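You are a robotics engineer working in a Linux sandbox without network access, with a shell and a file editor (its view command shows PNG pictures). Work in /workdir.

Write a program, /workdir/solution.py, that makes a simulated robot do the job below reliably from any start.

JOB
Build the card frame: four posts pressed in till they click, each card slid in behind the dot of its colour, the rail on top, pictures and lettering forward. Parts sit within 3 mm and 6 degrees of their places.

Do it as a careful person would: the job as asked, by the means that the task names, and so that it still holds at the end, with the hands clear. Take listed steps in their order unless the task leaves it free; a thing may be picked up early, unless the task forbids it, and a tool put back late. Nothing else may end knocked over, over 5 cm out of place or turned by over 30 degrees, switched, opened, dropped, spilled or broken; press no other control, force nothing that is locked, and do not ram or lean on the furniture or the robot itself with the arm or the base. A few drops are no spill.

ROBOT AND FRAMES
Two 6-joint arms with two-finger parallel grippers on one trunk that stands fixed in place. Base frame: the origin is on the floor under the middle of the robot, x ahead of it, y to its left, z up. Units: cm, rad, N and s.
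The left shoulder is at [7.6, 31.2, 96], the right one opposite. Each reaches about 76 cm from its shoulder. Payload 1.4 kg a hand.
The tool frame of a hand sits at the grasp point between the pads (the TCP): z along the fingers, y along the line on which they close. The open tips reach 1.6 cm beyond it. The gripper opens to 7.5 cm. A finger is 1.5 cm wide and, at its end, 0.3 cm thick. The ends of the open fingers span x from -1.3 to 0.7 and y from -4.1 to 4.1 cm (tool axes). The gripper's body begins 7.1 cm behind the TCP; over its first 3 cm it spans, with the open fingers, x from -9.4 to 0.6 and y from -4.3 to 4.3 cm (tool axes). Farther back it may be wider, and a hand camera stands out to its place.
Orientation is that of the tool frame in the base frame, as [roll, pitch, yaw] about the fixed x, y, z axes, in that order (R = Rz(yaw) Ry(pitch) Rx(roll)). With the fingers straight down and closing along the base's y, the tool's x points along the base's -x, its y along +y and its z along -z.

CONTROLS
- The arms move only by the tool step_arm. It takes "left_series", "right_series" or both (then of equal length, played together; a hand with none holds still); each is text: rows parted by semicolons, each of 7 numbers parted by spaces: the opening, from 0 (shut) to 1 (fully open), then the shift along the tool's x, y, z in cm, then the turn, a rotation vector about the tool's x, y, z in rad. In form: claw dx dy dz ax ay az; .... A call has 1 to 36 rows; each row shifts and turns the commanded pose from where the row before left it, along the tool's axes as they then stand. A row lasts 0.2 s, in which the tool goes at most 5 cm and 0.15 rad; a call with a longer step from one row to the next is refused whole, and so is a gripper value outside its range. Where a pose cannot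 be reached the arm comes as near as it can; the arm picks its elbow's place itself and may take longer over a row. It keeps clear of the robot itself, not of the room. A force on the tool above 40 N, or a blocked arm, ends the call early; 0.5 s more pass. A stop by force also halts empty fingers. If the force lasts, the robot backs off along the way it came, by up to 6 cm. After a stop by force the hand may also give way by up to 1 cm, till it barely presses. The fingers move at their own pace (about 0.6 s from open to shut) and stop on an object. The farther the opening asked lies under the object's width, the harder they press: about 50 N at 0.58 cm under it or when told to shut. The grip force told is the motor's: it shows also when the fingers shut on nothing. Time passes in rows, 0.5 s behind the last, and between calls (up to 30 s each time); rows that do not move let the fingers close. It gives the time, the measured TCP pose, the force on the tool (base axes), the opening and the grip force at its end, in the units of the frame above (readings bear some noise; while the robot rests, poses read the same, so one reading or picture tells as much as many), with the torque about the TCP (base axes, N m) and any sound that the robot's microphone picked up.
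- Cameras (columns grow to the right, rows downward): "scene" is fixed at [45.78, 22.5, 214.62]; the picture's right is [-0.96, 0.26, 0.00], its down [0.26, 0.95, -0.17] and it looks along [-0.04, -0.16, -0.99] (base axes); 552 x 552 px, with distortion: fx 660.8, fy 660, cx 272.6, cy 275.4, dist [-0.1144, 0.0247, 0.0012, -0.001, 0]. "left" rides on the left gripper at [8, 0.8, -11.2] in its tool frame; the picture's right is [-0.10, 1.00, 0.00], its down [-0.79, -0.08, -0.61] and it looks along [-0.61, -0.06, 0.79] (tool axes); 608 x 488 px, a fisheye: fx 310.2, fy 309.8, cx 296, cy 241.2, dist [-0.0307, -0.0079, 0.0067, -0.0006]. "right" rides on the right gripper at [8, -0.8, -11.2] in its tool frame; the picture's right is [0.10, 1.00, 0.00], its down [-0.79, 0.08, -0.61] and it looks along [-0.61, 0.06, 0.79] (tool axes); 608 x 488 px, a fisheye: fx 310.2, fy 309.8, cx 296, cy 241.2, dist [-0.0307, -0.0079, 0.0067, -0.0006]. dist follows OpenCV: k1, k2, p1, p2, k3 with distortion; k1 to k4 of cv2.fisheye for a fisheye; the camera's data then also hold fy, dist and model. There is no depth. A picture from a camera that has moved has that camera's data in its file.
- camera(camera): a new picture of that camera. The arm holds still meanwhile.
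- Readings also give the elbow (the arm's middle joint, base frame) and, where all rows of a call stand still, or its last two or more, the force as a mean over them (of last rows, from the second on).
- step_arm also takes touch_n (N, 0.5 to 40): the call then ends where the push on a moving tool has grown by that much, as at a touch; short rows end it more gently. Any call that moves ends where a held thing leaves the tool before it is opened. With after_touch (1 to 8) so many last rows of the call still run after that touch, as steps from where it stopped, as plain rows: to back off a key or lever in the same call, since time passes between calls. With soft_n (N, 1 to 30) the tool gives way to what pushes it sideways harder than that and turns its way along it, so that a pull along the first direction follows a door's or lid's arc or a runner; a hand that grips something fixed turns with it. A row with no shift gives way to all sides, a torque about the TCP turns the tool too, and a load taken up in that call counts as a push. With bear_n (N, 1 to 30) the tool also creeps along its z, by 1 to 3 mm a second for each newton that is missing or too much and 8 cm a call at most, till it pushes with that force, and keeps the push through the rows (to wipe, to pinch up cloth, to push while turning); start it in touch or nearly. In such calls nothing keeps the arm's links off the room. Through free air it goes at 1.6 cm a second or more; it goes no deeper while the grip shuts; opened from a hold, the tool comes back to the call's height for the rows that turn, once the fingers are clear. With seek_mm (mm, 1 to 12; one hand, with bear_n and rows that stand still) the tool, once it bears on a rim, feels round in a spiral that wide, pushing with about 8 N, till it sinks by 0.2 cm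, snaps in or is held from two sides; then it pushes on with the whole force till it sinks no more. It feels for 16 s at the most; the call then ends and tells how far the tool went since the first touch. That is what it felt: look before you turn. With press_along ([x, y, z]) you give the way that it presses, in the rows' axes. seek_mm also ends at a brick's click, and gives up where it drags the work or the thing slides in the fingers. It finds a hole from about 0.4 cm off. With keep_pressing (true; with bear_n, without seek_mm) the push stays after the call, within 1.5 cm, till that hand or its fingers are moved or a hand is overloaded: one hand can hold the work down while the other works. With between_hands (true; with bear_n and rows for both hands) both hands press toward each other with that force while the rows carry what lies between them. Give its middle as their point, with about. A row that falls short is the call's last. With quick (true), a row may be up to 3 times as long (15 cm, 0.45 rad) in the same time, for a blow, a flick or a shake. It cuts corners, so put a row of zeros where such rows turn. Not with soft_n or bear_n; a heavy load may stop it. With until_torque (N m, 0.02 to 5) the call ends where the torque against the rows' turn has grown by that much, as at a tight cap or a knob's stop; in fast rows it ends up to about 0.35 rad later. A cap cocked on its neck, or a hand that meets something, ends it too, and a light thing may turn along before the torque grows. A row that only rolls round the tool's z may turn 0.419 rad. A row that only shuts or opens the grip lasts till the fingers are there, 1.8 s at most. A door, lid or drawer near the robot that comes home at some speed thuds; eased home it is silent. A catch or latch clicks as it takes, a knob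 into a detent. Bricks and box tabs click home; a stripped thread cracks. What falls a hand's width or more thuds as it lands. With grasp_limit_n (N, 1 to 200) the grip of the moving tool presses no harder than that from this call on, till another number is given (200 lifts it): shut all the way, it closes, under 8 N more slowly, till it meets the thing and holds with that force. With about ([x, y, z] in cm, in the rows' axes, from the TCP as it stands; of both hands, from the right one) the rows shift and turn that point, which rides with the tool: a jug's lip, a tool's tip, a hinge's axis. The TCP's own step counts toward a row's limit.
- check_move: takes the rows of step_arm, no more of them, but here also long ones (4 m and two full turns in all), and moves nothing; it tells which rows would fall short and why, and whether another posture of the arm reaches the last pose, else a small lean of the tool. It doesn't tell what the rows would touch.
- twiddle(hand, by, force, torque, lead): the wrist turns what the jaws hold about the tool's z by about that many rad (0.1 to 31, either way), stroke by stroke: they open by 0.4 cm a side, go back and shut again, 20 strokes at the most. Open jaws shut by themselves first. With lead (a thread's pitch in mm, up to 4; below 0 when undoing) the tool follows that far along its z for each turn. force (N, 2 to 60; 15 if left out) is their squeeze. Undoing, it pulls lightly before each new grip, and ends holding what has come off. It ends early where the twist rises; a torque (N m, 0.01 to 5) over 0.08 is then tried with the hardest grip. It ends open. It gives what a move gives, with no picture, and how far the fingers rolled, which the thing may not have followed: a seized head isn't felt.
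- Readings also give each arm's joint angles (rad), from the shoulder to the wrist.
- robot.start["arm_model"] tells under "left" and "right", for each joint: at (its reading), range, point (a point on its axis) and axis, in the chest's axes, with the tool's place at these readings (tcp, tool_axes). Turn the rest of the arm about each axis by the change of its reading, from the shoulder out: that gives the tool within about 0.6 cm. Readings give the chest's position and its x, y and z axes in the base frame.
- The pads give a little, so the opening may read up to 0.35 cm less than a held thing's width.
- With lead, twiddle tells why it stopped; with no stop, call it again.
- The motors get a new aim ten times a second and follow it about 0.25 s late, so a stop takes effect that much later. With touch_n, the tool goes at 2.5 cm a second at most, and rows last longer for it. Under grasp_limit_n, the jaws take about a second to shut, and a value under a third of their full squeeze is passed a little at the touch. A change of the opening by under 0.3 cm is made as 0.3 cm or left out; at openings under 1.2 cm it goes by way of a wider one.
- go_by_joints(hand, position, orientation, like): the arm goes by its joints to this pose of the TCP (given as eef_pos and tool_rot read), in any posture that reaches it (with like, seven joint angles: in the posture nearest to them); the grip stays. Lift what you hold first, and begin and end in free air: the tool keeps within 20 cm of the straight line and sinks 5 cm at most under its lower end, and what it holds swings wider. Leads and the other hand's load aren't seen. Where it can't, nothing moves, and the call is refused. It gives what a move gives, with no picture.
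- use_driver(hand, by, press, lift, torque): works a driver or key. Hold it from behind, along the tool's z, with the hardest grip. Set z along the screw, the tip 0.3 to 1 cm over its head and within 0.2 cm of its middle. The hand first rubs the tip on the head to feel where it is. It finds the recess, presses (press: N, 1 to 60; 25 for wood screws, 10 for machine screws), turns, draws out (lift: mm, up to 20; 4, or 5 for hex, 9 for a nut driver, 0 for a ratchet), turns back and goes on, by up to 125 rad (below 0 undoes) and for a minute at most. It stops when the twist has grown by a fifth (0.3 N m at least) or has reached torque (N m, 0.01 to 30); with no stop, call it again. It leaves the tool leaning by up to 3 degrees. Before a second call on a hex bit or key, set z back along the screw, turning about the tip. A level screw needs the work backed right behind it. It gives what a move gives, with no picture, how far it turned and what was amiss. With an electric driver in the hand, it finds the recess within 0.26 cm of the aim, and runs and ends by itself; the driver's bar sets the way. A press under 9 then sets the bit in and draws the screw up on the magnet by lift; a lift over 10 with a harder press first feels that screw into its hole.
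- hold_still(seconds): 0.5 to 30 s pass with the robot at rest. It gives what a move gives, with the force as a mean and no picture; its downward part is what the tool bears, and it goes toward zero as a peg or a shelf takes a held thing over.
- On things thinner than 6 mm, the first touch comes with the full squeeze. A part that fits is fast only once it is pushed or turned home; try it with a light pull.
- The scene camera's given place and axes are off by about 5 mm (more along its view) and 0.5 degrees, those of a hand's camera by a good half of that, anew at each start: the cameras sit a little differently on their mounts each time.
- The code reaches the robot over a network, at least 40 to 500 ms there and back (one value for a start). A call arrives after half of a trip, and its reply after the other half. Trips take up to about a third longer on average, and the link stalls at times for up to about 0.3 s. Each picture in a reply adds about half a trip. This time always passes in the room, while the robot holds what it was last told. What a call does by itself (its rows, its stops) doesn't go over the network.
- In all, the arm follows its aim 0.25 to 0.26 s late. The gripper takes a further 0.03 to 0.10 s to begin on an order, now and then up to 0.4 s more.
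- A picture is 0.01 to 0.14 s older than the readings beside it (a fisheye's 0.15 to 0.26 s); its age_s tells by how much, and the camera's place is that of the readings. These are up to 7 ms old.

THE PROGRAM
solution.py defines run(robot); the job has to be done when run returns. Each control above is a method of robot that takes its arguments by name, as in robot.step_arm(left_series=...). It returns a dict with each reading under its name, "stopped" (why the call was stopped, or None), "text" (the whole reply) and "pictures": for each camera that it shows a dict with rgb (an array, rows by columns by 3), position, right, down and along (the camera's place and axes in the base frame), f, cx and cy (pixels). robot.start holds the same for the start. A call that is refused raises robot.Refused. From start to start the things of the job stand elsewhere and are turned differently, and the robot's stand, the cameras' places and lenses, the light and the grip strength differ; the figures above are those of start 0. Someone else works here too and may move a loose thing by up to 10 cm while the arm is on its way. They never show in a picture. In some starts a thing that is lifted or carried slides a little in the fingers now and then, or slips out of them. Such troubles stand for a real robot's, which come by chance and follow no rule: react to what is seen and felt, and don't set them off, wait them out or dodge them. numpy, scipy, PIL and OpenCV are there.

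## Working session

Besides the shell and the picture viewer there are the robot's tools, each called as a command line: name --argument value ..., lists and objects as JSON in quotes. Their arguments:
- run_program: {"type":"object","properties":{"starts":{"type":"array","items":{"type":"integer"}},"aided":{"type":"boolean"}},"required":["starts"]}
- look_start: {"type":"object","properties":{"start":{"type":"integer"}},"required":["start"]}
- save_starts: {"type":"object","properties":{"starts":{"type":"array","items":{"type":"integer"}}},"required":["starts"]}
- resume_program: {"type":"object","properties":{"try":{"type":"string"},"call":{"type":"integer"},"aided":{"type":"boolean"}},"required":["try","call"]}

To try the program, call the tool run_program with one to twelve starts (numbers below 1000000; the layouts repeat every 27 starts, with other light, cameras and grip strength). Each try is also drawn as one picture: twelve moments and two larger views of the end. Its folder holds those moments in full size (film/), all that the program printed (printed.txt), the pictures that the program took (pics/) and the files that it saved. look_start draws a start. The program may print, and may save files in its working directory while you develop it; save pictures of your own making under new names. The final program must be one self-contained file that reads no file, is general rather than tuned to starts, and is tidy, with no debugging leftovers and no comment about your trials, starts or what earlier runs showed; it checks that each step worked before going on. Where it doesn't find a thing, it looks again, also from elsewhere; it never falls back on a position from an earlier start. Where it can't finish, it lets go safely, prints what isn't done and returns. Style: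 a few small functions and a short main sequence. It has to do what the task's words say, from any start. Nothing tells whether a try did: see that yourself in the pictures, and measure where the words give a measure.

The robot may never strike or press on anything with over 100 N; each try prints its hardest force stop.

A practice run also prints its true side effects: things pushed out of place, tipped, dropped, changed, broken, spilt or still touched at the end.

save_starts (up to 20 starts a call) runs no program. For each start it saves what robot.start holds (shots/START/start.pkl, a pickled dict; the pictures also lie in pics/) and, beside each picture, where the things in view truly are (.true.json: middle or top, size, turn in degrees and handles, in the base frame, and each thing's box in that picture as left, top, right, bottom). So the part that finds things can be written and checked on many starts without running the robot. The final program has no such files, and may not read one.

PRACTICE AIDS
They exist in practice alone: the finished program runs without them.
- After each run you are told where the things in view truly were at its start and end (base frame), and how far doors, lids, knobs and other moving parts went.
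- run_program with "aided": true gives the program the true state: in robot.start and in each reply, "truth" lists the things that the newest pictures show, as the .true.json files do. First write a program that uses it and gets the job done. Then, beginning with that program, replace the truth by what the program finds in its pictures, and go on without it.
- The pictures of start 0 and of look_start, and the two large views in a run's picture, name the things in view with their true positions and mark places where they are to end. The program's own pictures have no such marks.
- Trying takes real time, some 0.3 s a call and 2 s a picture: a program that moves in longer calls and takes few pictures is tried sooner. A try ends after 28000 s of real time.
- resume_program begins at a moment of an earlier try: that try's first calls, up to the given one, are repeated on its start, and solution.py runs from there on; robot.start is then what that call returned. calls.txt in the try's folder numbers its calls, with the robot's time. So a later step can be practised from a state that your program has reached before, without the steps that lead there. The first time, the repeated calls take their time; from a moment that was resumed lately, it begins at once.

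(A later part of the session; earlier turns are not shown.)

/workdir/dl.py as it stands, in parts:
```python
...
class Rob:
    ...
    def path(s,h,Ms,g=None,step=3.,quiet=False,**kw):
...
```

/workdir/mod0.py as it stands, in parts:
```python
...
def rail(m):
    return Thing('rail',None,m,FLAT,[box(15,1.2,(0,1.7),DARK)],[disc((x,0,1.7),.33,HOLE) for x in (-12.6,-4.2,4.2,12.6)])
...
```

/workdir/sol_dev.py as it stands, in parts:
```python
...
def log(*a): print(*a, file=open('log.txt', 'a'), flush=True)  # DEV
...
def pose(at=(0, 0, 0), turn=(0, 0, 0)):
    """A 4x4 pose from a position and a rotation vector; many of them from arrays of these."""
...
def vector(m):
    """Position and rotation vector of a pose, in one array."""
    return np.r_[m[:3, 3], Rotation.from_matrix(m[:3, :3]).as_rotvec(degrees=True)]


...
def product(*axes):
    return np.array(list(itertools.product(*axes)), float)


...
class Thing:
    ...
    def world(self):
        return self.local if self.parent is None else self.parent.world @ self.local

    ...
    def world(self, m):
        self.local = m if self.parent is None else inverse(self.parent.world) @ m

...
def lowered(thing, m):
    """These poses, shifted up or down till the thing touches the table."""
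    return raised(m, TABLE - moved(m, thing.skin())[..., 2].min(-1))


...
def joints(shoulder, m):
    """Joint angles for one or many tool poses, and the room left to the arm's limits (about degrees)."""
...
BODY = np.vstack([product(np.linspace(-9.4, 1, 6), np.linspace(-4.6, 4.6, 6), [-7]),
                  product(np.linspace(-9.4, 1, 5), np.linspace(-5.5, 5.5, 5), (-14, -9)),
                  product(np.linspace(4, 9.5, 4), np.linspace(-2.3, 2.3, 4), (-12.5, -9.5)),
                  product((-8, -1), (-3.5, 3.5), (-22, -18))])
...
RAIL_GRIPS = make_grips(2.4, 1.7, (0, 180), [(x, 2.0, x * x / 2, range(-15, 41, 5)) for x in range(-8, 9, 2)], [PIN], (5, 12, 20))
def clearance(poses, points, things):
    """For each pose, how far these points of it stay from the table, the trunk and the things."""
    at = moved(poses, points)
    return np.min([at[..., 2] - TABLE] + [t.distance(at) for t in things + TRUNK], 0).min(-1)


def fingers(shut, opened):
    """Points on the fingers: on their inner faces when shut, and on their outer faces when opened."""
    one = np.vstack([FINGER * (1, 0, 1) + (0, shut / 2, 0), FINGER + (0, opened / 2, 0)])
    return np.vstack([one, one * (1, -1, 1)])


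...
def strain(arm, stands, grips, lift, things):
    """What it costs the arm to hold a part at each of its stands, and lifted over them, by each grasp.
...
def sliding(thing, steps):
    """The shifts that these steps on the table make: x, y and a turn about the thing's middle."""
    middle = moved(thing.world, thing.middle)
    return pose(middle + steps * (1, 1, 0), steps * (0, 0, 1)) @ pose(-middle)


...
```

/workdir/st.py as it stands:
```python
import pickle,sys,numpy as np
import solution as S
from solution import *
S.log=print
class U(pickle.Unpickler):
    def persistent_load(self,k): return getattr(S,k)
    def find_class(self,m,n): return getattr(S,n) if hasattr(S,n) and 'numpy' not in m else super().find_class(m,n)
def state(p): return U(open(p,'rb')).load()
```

```bash
cd /workdir; python3 sm.py 030
```

```text
runs/030_start9 | SETBACK cannot make out the colours | SETBACK cannot make out the colours | SETBACK cannot make out the colours | SETBACK cannot make out the colours | SETBACK cannot make out the colours | SETBACK cannot make out the colours | SETBACK cannot make out the colours | SETBACK cannot make out the colours
runs/030_start12 | P4.2 l p3:.. | ASIDE | SETBACK the left arm was stopped (stopped in row 3 (left hand): the held thing left the tool; the commanded po | DROP rail left [ 37.39 0.75 88.37 110.02 127.14 -14.66] 96.3 | ASIDE | SETBACK the rail or its place is out of reach | ASIDE | SETBACK the rail or its place is out of reach | ASIDE | SETBACK the rail or its place is out of reach | ASIDE | SETBACK the rail or its place is out of reach | ASIDE | SETBACK the rail or its place is out of reach | ASIDE | SETBACK the rail or its place is out of reach | ASIDE | SETBACK the rail or its place is out of reach
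runs/030_start13 | P4.2 r p4:.. press30 | P-12.6 l p1:. | P-4.2 l p8:. | DRAG base | P12.6 l p20:. | B8.4 r p0:. z-0.03 t267 | R0.0 r p1:. z-0.13 t309 | G-8.4 r p7:.. z-0.10 t362 | RAIL0.0 r p0:.. z-0.01 t406
runs/030_start15 | P-4.2 l p9:. | ASIDE | DRAG base | P-12.6 l p0: h.74>.82SLID[ 0.27 -0.01 1.04 -0.09 -0.01 0.03]. | P4.2 l p5:. | P12.6 l p23:.. | DRAG base | SETBACK the base is not where it was | DRAG base | DRAG card | B8.4 r p1:.. z-0.03 t469 | R0.0 r p1:. z-0.04 t521 | G-8.4 r p4:. z-0.05 t572 | RAIL0.0 l p1:. z0.02 t625
runs/030_start16 | SETBACK cannot make out the colours | P4.2 l p3:. | ASIDE | DRAG base | P12.6 l p0:. | P-4.2 l p1:.. | P-12.6 l p8:. | DRAG card | R-0.0 r p2:.. z0.02 t387 | G-8.4 r p2:. z-0.02 t443 | B8.4 r p6:. z-0.10 t500 | RAIL-0.0 l p1:. z0.01 t558
runs/030_start17 | P4.2 r p7:. | ASIDE | DRAG base | P-12.6 l p0:. | P-4.2 l p0:. | P12.6 l p3:. | R0.0 r p1:. z-0.01 t327 | B8.4 r p1:. z-0.14 t376 | G-8.4 r p7:. z-0.09 t422 | RAIL0.0 l p0:. z-0.05 t468
runs/030_start19 | P-4.2 l p6:. | ASIDE | DRAG base | P-12.6 l p0:. | P4.2 l p6:. | P12.6 l p25:.... | DRAG base | DRAG card | B8.4 r p3:.. z-0.03 t378 | R-0.0 r p3:.... z-0.04 t445 | G-8.4 r p8:... z-0.04 t501 | RAIL0.0 l p5:.. z0.03 t557
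runs/030_start20 | P-4.2 r p4: | SETBACK the right arm was stopped (stopped in row 12 (right hand): the held thing left the tool; the commanded | DROP post right [ 44.86 -12.58 88.65 23.7 158.53 -4.23] 37.6 | P4.2 l p8:.. | DRAG base | P12.6 l p0:. | P-4.2 l p10:. | P-12.6 r p242: | SETBACK the post or its place is out of reach | P-12.6 r p242: | SETBACK the post or its place is out of reach | P-12.6 r p242: | SETBACK the post or its place is out of reach | P-12.6 r p242: | SETBACK the post or its place is out of reach | P-12.6 r p242: | SETBACK the post or its place is out of reach | P-12.6 r p242: | SETBACK the post or its place is out of reach | P-12.6 r p242: | SETBACK the post or its place is out of reach | P-12.6 r p242: | SETBACK the post or its place is out of reach
runs/030_start21 | P-4.2 r p1:.. | P-12.6 l p1:. | P4.2 r p13:. | P12.6 r p23:.. | SETBACK the right arm was stopped (out of reach) h.35>.65SLID[ 0.33 0.03 0.12 0.16 -28.51 -0.12] | SETBACK cannot find the base h.46>.64SLID[ 0.1 0.07 -0.07 0.4 -5.84 -0.25] | SETBACK cannot find the base h.49>.74SLID[-0. 0. 0.17 0.12 -3.19 -0.15] | SETBACK cannot find the base | SETBACK cannot find the base | SETBACK cannot find the base h.44>.62SLID[ 0.3 -0.02 0.01 -0.12 -0.57 -0.02] | SETBACK cannot find the base | SETBACK cannot find the base or the rail
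runs/030_start22 | P-4.2 l p5:. | DRAG base | P-12.6 l p1:. | P4.2 l p14:. | ASIDE | DRAG base | P12.6 l p4: h.68>.78SLID[ 0.3 0.01 0.71 0.06 -0.46 -0.02]. | R0.0 r p1:. z-0.09 t385 | B8.4 r p2:.. z-0.06 t448 | G-8.4 r p8:... z-0.05 t519 | RAIL0.0 l p0: | SETBACK the rail is not where it was | RAIL0.0 l p1:. z0.03 t586
runs/030_start24 | P-4.2 r p1:.. | P-12.6 l p2:. | P4.2 r p9:. | P12.6 r p18:.. | R-0.0 r p1:. z-0.17 t287 | B8.4 r p3:.. z0.01 t344 | G-8.4 r p3:...... z-0.14 t441 | RAIL-0.0 r p0:. z-0.02 t486
runs/030_start25 | P4.2 l p5: | SETBACK the post is not where it was | P4.2 l p5:. | ASIDE | SETBACK the left arm was stopped (stopped in row 4 (left hand): the held thing left the tool; the commanded po | DROP rail left [ 36.62 0.38 90.7 129.08 110.15 -17.07] 115.7 | ASIDE | SETBACK the rail or its place is out of reach | ASIDE | SETBACK the rail or its place is out of reach | ASIDE | SETBACK the rail or its place is out of reach | ASIDE | SETBACK the rail or its place is out of reach | ASIDE | SETBACK the rail or its place is out of reach | ASIDE | SETBACK the rail or its place is out of reach | ASIDE | SETBACK the rail or its place is out of reach
```

```bash
cd /workdir && grep -A32 "^TASK a post 12.6" runs/030_start21/log.txt | cut -c1-330 | tail -24; grep "^{" runs/030_start9/log.txt | head -1 | cut -c1-900; for s in 12 25; do grep -A22 "^ASIDE" runs/030_start$s/log.txt | head -26 | grep -v "^miss" | cut -c1-200; done
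```

```text
look 32 l t205 0.91 940 base 0.96 226 s0.92 post 0.93 54 s0.93 jump [ 0.01  0.07 -0.12  0.26  0.02 -0.09]
in hand [ -0.01  -0.24   7.75 -94.03  93.79  48.99]
hover [0. 0.] [0.21 0.09 1.66 0.21 0.09 1.66]
hover [0. 0.] [0.08 0.03 1.49 0.08 0.03 1.49]
sunk [-0.04  0.2   0.88 -0.04  0.2   0.88] [-4.9 -0.9  8. ]
look 33 r t214 0.90 500 base 0.93 108 s0.93 post 0.91 60 s0.91 jump [-0.01 -0.18  0.13 -0.07  0.02 -0.34]
look 34 l t205 0.91 879 base 0.96 216 s0.91 post 0.92 54 s0.93 jump [-0.02  0.02 -0.   -0.04 -0.06 -0.01]
seen [0.15 0.16 1.   0.15 0.16 1.  ] [ -0.01  -0.22   7.75 -93.98  93.68  49.1 ]
hover [-0.  0.] [-0.04  0.03  1.45 -0.04  0.03  1.45]
sunk [0.05 0.01 0.56 0.05 0.01 0.56] [-0.1 -0.1  1.1]
look 35 r t221 0.89 516 base 0.92 117 s0.92 post 0.90 59 s0.90 jump [ 0.01  0.07 -0.03  0.02  0.16  0.1 ]
look 36 l t205 0.91 869 base 0.95 214 s0.91 post 0.91 61 s0.92 jump [ 0.01  0.   -0.01  0.   -0.02 -0.01]
seen [-0.01 -0.01  0.53 -0.01 -0.01  0.53] [ -0.01  -0.2    7.75 -94.09  93.8   49.07]
press 12 [-0.4  -0.1  -0.17 -0.19  0.84  0.25] [2.3 1.  9.3]
TEXT ["right hand out of reach, approached as far as the arm can: row 4 (row 4: the arm would meet the robot's body; short by 0.8 cm and 0.035 rad)"]
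SETBACK the right arm was stopped (out of reach)
KEEP state_227.pkl
TRUTH [('base', 19.8, -37.7, 90.5, -87.0, 41), ('card', 45.2, -41.1, 81.1, -102.0, 0), ('card', 39.8, -37.5, 81.1, -102.0, 0), ('card', 31.2, -47.5, 80.0, 78.0, 106), ('rail', 25.2, -14.9, 75.8, -91.0, 0), ('post', 23.1, -24.2, 92.6, -87.0, 41), ('post', 24.8, -49.1, 98.0, -90.0, 43), ('post', 23.5, -32.3, 94.5, -87.0, 41), ('po
find base [0.68 0.15 0.14 0.09 0.14 0.07 0.07 0.12 0.15]
find rail [0.68 0.94 0.98 0.44 0.48 0.45 0.49 0.54 0.58 0.93 0.97 0.64 0.69 0.6  0.64 0.47 0.51]
look 37 None t0 0.54 1529 (base 0.00 437)
look 38 l t243 0.53 1553 (base 0.06 586) jump [ 0.02  0.03  0.12 -0.03  0.13 -0.06]
find base [0.68 0.29 0.23 0.13 0.15]
look 39 None t0 0.53 1553 (base 0.06 586)
{('dot', 0): (49, array([0.39, 0.72, 0.45], dtype=float32)), ('rim', 0): (98, array([0.47, 0.62, 0.97], dtype=float32)), (-1, 0): (98, array([0.94, 1.04, 1.13], dtype=float32)), (1, 0): (0, 0), ('dot', 1): (98, array([0.8 , 0.32, 0.31], dtype=float32)), ('rim', 1): (14, array([0.84, 0.53, 0.52], dtype=float32)), (-1, 1): (20, array([0.79, 0.73, 0.68], dtype=float32)), (1, 1): (0, 0), ('dot', 2): (50, array([0.24, 0.4 , 0.75], dtype=float32)), ('rim', 2): (7, array([0.44, 0.75, 0.47], dtype=float32)), (-1, 2): (3, array([0.85, 1.05, 0.89], dtype=float32)), (1, 2): (0, 0)}
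ASIDE [ 48.81  52.5   75.     0.     0.   118.25] 0.0 [  0.   0.   2.   0. 165.   0.]
look 15 l t84 0.92 393 rail 0.95 154 s0.95 jump [-0.05 -0.06  0.22 -0.02 -0.38 -0.25]
look 16 l t86 0.89 322 rail 0.88 157 s0.88 jump [-0.06  0.13 -0.31  0.4   0.21  0.02]
width 2.33
look 17 l t92 0.89 308 jump [-0.07 -0.01 -0.07 -0.12  0.06  0.05]
grasp off [ 0.02 -0.01  0.18  0.05 -0.01 -0.07]
TEXT ['stopped in row 3 (left hand): the held thing left the tool; the commanded pose is now the measured one']
SETBACK the left arm was stopped (stopped in row 3 (left hand): the held thing left the tool; the commanded pose is now the measured one)
KEEP state_96.pkl
DROP rail left [ 37.39   0.75  88.37 110.02 127.14 -14.66] 96.3
TRUTH [('base', 50.8, 0.5, 76.1, 96.0, 0), ('card', 53.5, -25.6, 81.1, -86.0, 0), ('card', 47.3, -23.5, 81.1, -86.0, 0), ('card', 41.5, -26.3, 81.1, -86.0, 0), ('rail', 40.0, 0.0, 76.2, -83.0, 90), ('
find rail [0.68 0.43 0.42 0.47 0.75 0.78 0.54 0.57]
look 18 None t0 0.88 1273
look 19 l t106 0.80 1391 jump [-0.21 -0.04 -0.05  0.06 -0.28 -0.05]
plate -1 0 0 nan nan
plate 1 49 42 0.67242 0.29358307
KEEP state_106.pkl
look 20 l t110 0.83 984 jump [ 0.07  0.02  0.16 -0.05  0.15 -0.05]
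spots 492 -90.0
ASIDE [ 50.35  52.36  75.56 -24.12  17.72 -71.09] 132.16247212173815 [  0.    -1.5    0.85   5.45 124.72 124.72]
SETBACK the rail or its place is out of reach
KEEP state_110.pkl
TRUTH [('base', 50.8, 0.5, 76.1, 96.0, 0), ('card', 53.5, -25.6, 81.1, -86.0, 0), ('card', 47.3, -23.5, 81.1, -86.0, 0), ('card', 41.5, -26.3, 81.1, -86.0, 0), ('rail', 40.0, 0.0, 76.2, -83.0, 90), ('
look 21 None t0 0.87 1292
ASIDE [ 49.04  45.    75.     0.     0.   -69.  ] 0.0 [  0.   0.   2.   0. 165.   0.]
look 20 l t104 0.77 361 rail 0.62 156 s0.58 jump [-0.2   0.1  -0.22  0.47  0.06 -0.1 ]
look 21 l t106 0.71 334 rail 0.54 156 s0.49 jump [ 0.09  0.04 -0.11 -0.07  0.05 -0.12]
width 2.33
look 22 l t111 0.74 333 jump [ 0.03  0.04 -0.04 -0.01  0.09  0.12]
grasp off [ 0.05  0.01 -0.01  0.21 -0.05  0.05]
TEXT ['stopped in row 4 (left hand): the held thing left the tool; the commanded pose is now the measured one']
SETBACK the left arm was stopped (stopped in row 4 (left hand): the held thing left the tool; the commanded pose is now the measured one)
KEEP state_115.pkl
DROP rail left [ 36.62   0.38  90.7  129.08 110.15 -17.07] 115.7
TRUTH [('base', 52.3, -1.4, 76.1, 104.0, 0), ('card', 51.7, -31.5, 81.1, -79.0, 0), ('card', 45.3, -30.3, 81.1, -79.0, 0), ('card', 39.9, -33.8, 81.1, -79.0, 0), ('rail', 41.1, -1.6, 76.2, -101.0, 90)
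find rail [0.68 0.46 0.43 0.47 0.77 0.81 0.57 0.61]
look 23 None t0 0.86 1390
look 24 r t125 0.88 1294 jump [-0.07  0.04  0.    0.02 -0.09  0.02]
plate -1 0 0 nan nan
plate 1 49 42 0.88529134 0.36803567
KEEP state_125.pkl
look 25 l t129 0.86 781 jump [ 0.01 -0.12  0.01 -0.03  0.32 -0.44]
spots 736 -90.0
ASIDE [ 49.03  47.2   75.56 -23.12  19.81 -79.46] 132.77801605276437 [  0.    -1.5    0.85  15.7  119.27 119.27]
SETBACK the rail or its place is out of reach
KEEP state_129.pkl
TRUTH [('base', 52.3, -1.4, 76.1, 104.0, 0), ('card', 51.7, -31.5, 81.1, -79.0, 0), ('card', 45.3, -30.3, 81.1, -79.0, 0), ('card', 39.9, -33.8, 81.1, -79.0, 0), ('rail', 41.1, -1.6, 76.2, -101.0, 90)
look 26 None t0 0.86 1403
```

```bash
cd /workdir && cat > t42.py <<'EOF'
from st import *
b=state('runs/030_start12/state_110.pkl'); rail=b.rail
print(vector(rail.world), b.edge)
up = np.round(rail.world[2, :3]); roll = np.degrees(np.arctan2(up[1], up[2]))
top = pose(rail.middle + up * (abs(up) @ rail.half), (-roll, 0, 0)) @ pose((0, 0, -rail.high[2]))
grips = RAIL_GRIPS._replace(poses=top @ RAIL_GRIPS.poses)
for ang in (62,55,48):
  tipped = lowered(rail, rail.world @ pose(turn=(-ang * np.sign(roll), 0, 0)))
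  a=b.arms[0]
  steps = product(b.edge + np.arange(1, 16, 1.5), np.arange(20, 70, 2.5), range(0,360,15)) - (*rail.world[:2, 3], 0)
  mv=sliding(rail,steps)
  pk=strain(a,rail.world[None],grips,grips.above,[t for t in b.things if t is not rail])[0]
  pl=strain(a,mv@tipped,grips,grips.above,None)
  tot=pk+pl+grips.price
  i,n=np.unravel_index(tot.argmin(),tot.shape)
  P=(mv[i]@tipped@grips.poses[n])[None]
  print(ang,vector(mv[i]@rail.world),tot.min(),pk[n],pl[i,n],'clear',clearance(P,BODY,[]),clearance(P,fingers(2.4,4.7),[]),clearance(P,fingers(1.7,2.9),[]),joints(a.shoulder,P)[0])
EOF
python3 t42.py; grep -h "^press" runs/030_start{13,17,24}/log.txt | cut -c1-90 | head -24
```

```text
[ 39.25   0.    76.2  -72.61  63.82 -63.82] 35.81387055972745
62 [ 36.98  19.59  76.2  -83.04  41.06 -41.06] 0.0 0.0 0.0 clear [-0.52] [-1.13] [-0.33] [[ -48.04   40.56   54.98 -131.26   56.04  -33.09]]
55 [ 36.98  19.59  76.2  -83.04  41.06 -41.06] 0.0 0.0 0.0 clear [0.43] [-0.91] [-0.17] [[ -45.35   34.5    54.88 -122.17   48.78  -30.3 ]]
48 [ 36.98  19.59  76.2  -83.04  41.06 -41.06] 0.0 0.0 0.0 clear [1.61] [-0.68] [-0.01] [[ -42.24   29.48   54.14 -114.33   41.26  -28.89]]
press 12 [-0.13 -0.09 -0.12 -0.18  0.27 -0.09] [ 2.3  1.2 12.7]
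press 18 [-0.34 -0.21 -0.25 -0.53  0.62 -0.14] [ 1.5  0.5 16.5]
press 24 [-0.63 -0.35 -0.5  -0.71  1.14 -0.07] [ 0.3 -0.5 21.7]
press 30 [-0.92 -0.35 -1.09 -0.83  1.86 -0.01] [ 1.6 -0.2 24.9]
press 12 [-0.2  -0.04 -0.08  0.11  0.36 -0.17] [ 1.8 -1.3 11.4]
press 18 [-0.35  0.09 -0.3   0.31  0.66 -0.15] [ 1.4 -1.5 15.6]
press 12 [-0.31 -0.02 -0.25  0.09  0.56 -0.35] [ 1.  -0.8 11.1]
press 12 [-0.31  0.23 -0.36  0.77  0.59 -0.4 ] [-0.8  2.6 10.7]
press 18 [-0.47  0.48 -0.79  1.31  1.12 -0.39] [ 0.5 -1.9 17.4]
press 3 [ 0.02 -0.1  -0.1  -0.23  0.07 -0.06] [-0.3 -0.1  2.8]
press 7 [-0.02 -0.07 -0.15 -0.15  0.11  0.06] [0.1 0.9 4.7]
press 3 [-0.12 -0.12 -0.07 -0.29  0.08  0.08] [-1.1 -0.6  0.5]
press 7 [-0.15 -0.18 -0.24 -0.38  0.38  0.01] [0.5 0.  3.3]
press 3 [-0.08 -0.11  0.28 -0.08 -0.4  -0.34] [-0.1  0.   0. ]
press 7 [-0.15 -0.18 -0.33 -0.32  0.04 -0.27] [-0.3 -0.4  2.9]
press 5 [ 0.   -0.06 -0.01 -0.13 -0.01 -0.01] [2.6 1.7 6.1]
press 12 [-0.07 -0.06 -0.15 -0.2   0.18 -0.08] [-2.2  0.  11.1]
press 20 [-0.22 -0.09 -0.31 -0.46  0.54  0.06] [-2.  -0.4 16.3]
press 12 [-0.04 -0.16 -0.11 -0.3   0.41  0.01] [-0.9  0.  10.5]
press 18 [-0.14 -0.25 -0.27 -0.42  0.67 -0.08] [ 0.  -1.2 14.6]
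press 12 [-0.15  0.05 -0.1   0.24  0.21 -0.15] [-0.4  0.8  9.6]
press 18 [-0.23  0.05 -0.3   0.23  0.33 -0.18] [ 1.  -1.2 15.8]
press 12 [-0.23  0.01 -0.05  0.09  0.52 -0.01] [-2.3  2.   9.8]
press 18 [-0.3   0.02 -0.21  0.24  0.76 -0.08] [-0.6  1.5 15.5]
```

```bash
cd /workdir && cat > t43.py <<'EOF'
import glob,re,os
for d in sorted(glob.glob('runs/0[12]*_start*')+glob.glob('runs/03*_start*')):
    if not os.path.exists(d+'/log.txt'): continue
    seq=[];ev=False
    for l in open(d+'/log.txt'):
        w=l.split()
        if not w: continue
        if w[0]=='TASK': seq.append('R' if 'rail' in l else 'c' if 'card' in l else 'p')
        elif w[0]=='ASIDE': seq.append('A')
        elif w[0]=='RELAY': seq.append('c')
        elif w[0]=='DRAG': seq.append('d')
        elif 'SLID' in l and seq:
            v=[float(x) for x in l[l.index('[')+1:l.index(']')].split()]
            seq.append('(s%.1f/%d)'%((v[0]**2+v[2]**2)**.5,v[4])); ev=True
        elif w[0]=='SETBACK' and ('left the tool' in l or 'slipped' in l or 'held thing' in l): seq.append('(DROP)'); ev=True
    if ev: print(d[5:],''.join(seq)[:120])
EOF
python3 t43.py; for s in 12 20 25; do grep -B6 -A1 -n "" runs/030_start$s/calls.txt | sed -n '1p' >/dev/null; done; grep -h "grasp off\|^look\|DROP" runs/030_start20/log.txt | sed -n 5,10p | cut -c1-100
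```

```text
018_start1 p(s0.1/0)pppAdc(s0.5/-6)(s1.1/13)ccR(s0.0/0)
018_start2 p(s2.7/0)pppAdc(s0.0/0)c(s0.7/14)(s0.1/-1)c(s0.4/-4)(s0.1/-1)R(s0.0/0)
019_start5 ppA(DROP)
019_start6 pA(DROP)
023_start3 ppppAdcddcdccc(s0.2/0)cc
023_start5 p(s2.2/0)(DROP)ppA(DROP)AdpppcccR
024_start14 pAdpp(s2.1/0)pp(s1.3/0)pdcccR
024_start26 pAAddpppdc(s0.0/0)c(s0.1/-2)(s0.4/0)(s0.3/-1)c(s0.2/-2)ccR
024_start9 pAdpdpp(s0.4/0)pppppppp
030_start12 pA(DROP)AAAAAAA
030_start15 pAdp(s1.1/0)ppdddcccR
030_start20 p(DROP)pdpppppppppp
030_start21 pppp(s0.4/-28)(s0.1/-5)(s0.2/-3)(s0.3/0)
030_start22 pdppAdp(s0.8/0)cccRR
030_start25 ppA(DROP)AAAAAAA
look 5 r t24 0.90 681 post 0.91 39 s0.92 jump [ 0.13 -0.35 -0.74 -0.63 -0.07 -0.24]
look 6 r t26 0.89 610 post 0.94 39 s0.94 jump [ 0.11 -0.05 -0.07 -0.32 -0.03 -0.23]
look 7 r t32 0.87 599 jump [ 0.07  0.    0.03  0.01  0.05 -0.06]
grasp off [-0.02 -0.02  0.   -0.09 -0.12 -0.14]
DROP post right [ 44.86 -12.58  88.65  23.7  158.53  -4.23] 37.6
look 8 None t0 0.89 1252
```

```bash
cd /workdir && grep -h "^DRAG\|^lag\|^dragged\|^stands\|^SETB\|^TRUTH\|^shift" runs/030_start15/log.txt | cut -c1-160 | sed -n 8,24p; for s in 13 16 17 19 20 22; do grep -h "^DRAG base\|^dragged\|^stands" runs/030_start$s/log.txt | cut -c1-150; done
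```

```text
dragged [ 38.16  -6.27  75.    -0.     0.   -88.67]
stands [ 38.32  -6.21  75.    -0.     0.   -87.71]
shift base 69.38369917378412 69.38369917378412 [0. 0. 0.] 69.38369917378412 [0. 0. 0.]
shift base 63.96237262190295 63.96237262190295 [0. 0. 0.] 63.96237262190295 [0. 0. 0.]
shift base 113.50822394613003 92.06925001566292 [ 0. -3.  0.] 92.06925001566292 [ 0. -3.  0.]
DRAG base [ 38.25  -6.25  75.    -0.     0.   -87.62] [ 38.25  -9.25  75.    -0.     0.   -87.62] 0.625 left [ -0.2   0.    4.5   0.  160.    0. ]
SETBACK the base is not where it was
TRUTH [('base', 38.7, 6.1, 76.1, -86.0, 0), ('card', 52.9, -28.9, 81.1, -65.0, 0), ('card', 46.5, -29.3, 81.1, -65.0, 0), ('card', 42.0, -34.0, 81.1, -65.0, 0),
shift base 464.64601732640216 189.8500933325044 [ 0. -9.  0.] 189.8500933325044 [ 0. -9.  0.]
DRAG base [ 38.22   5.47  75.     0.     0.   -86.65] [ 38.22  -3.53  75.     0.     0.   -86.65] 0.625 right [  0.     0.2    4.5  116.4  116.4  -20.53]
lag [-1.06 -1.56 -0.07 -1.45  0.27  1.05] [-0.2  4.1 -3. ] [ 0.08  0.71  0.17  0.62 -0.57  0.17]
lag [-0.95 -1.75  0.2  -1.4  -0.03  0.43] [ 1.1  4.1 -3.5] [ 0.14  0.03  0.18  0.71 -0.59  0.57]
lag [-0.91 -1.62  0.03 -0.97 -0.05 -0.03] [ 5.   5.  -3.2] [ 0.09 -0.01  0.21  0.72 -0.95  0.4 ]
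lag [-0.8  -1.77  0.18 -0.99 -0.2  -0.4 ] [ 2.5  3.5 -3.4] [ 0.07 -0.02  0.19  0.71 -0.9   0.29]
dragged [ 38.16  -3.35  75.     0.     0.   -86.12]
stands [ 38.21  -3.31  75.     0.     0.   -86.21]
shift card holder 191.14368246934043 39.25973956129543 [ -3.5   1.  -24. ] 39.25973956129543 [ -3.5   1.  -24. ]
DRAG base [ 48.92  -7.5   75.    -0.    -0.   -90.97] [  44.42   -7.5    75.     -0.     -0.   -106.97] 0.625 right [ -0.2   0.    4.5   0.  160.    0
dragged [  44.55   -7.8    75.      0.     -0.   -107.58]
stands [  44.56   -7.66   75.      0.     -0.   -107.33]
DRAG base [ 52.41   3.13  75.     0.     0.   104.22] [38.91 -1.37 75.    0.    0.   88.22] 3.5235250970730645 left [ -0.2   0.    4.5   0.  160.    0
dragged [38.43 -1.31 75.    0.    0.   87.56]
stands [38.52 -1.13 75.    0.    0.   88.1 ]
dragged [ 47.92 -26.38  75.     0.     0.   -61.93]
stands [ 47.91 -26.36  75.     0.     0.   -62.  ]
DRAG base [ 48.83  -9.32  75.    -0.    -0.   -90.24] [  36.83   -1.82   75.     -0.     -0.   -114.24] 0.625 right [  -0.     -0.2     4.5  -116.4   
dragged [  36.72   -1.86   75.      0.     -0.   -113.71]
stands [  36.5    -1.79   75.      0.     -0.   -113.68]
DRAG base [ 51.66  -4.78  75.    -0.    -0.   -90.88] [ 42.66  -6.28  75.    -0.    -0.   -90.88] 7.60624995661883 left [  0.     0.2    4.5  110.4  1
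dragged [ 42.66  -5.99  75.    -0.     0.   -90.41]
stands [ 42.73  -5.75  75.    -0.     0.   -89.57]
DRAG base [ 42.78  -5.68  75.    -0.     0.   -89.88] [ 42.78  -7.18  75.    -0.     0.   -89.88] 0.625 right [  0.     0.2    4.5  116.4  116.4  -20.
dragged [ 42.79  -6.98  75.     0.     0.   -89.36]
stands [ 42.59  -6.83  75.     0.     0.   -89.19]
dragged [  48.55  -31.05   75.      0.     -0.   -101.49]
stands [  48.46  -30.85   75.      0.     -0.   -100.56]
DRAG base [46.34 -8.72 75.    0.    0.   72.66] [40.34 -8.72 75.    0.    0.   88.66] 2.1403253588563103 right [   0.2    -0.      4.5  -177.27    0. 
dragged [40.21 -8.86 75.    0.    0.   88.21]
stands [40.1  -8.94 75.    0.    0.   88.3 ]
DRAG base [ 48.66  -2.32  75.    -0.    -0.   -91.76] [ 42.66  -8.32  75.    -0.    -0.   -99.76] 5.625 left [  0.     0.2    4.5  110.4  110.4  -29.5
dragged [ 42.82  -8.09  75.     0.     0.   -99.27]
stands [ 42.85  -7.99  75.     0.     0.   -98.81]
DRAG base [ 42.97  -8.    75.     0.     0.   -99.09] [ 33.97   1.    75.     0.     0.   -99.09] 0.625 right [  0.     0.2    4.5  116.4  116.4  -20.
dragged [ 34.7    0.73  75.     0.    -0.   -98.89]
stands [ 34.56   0.83  75.     0.    -0.   -99.05]
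```

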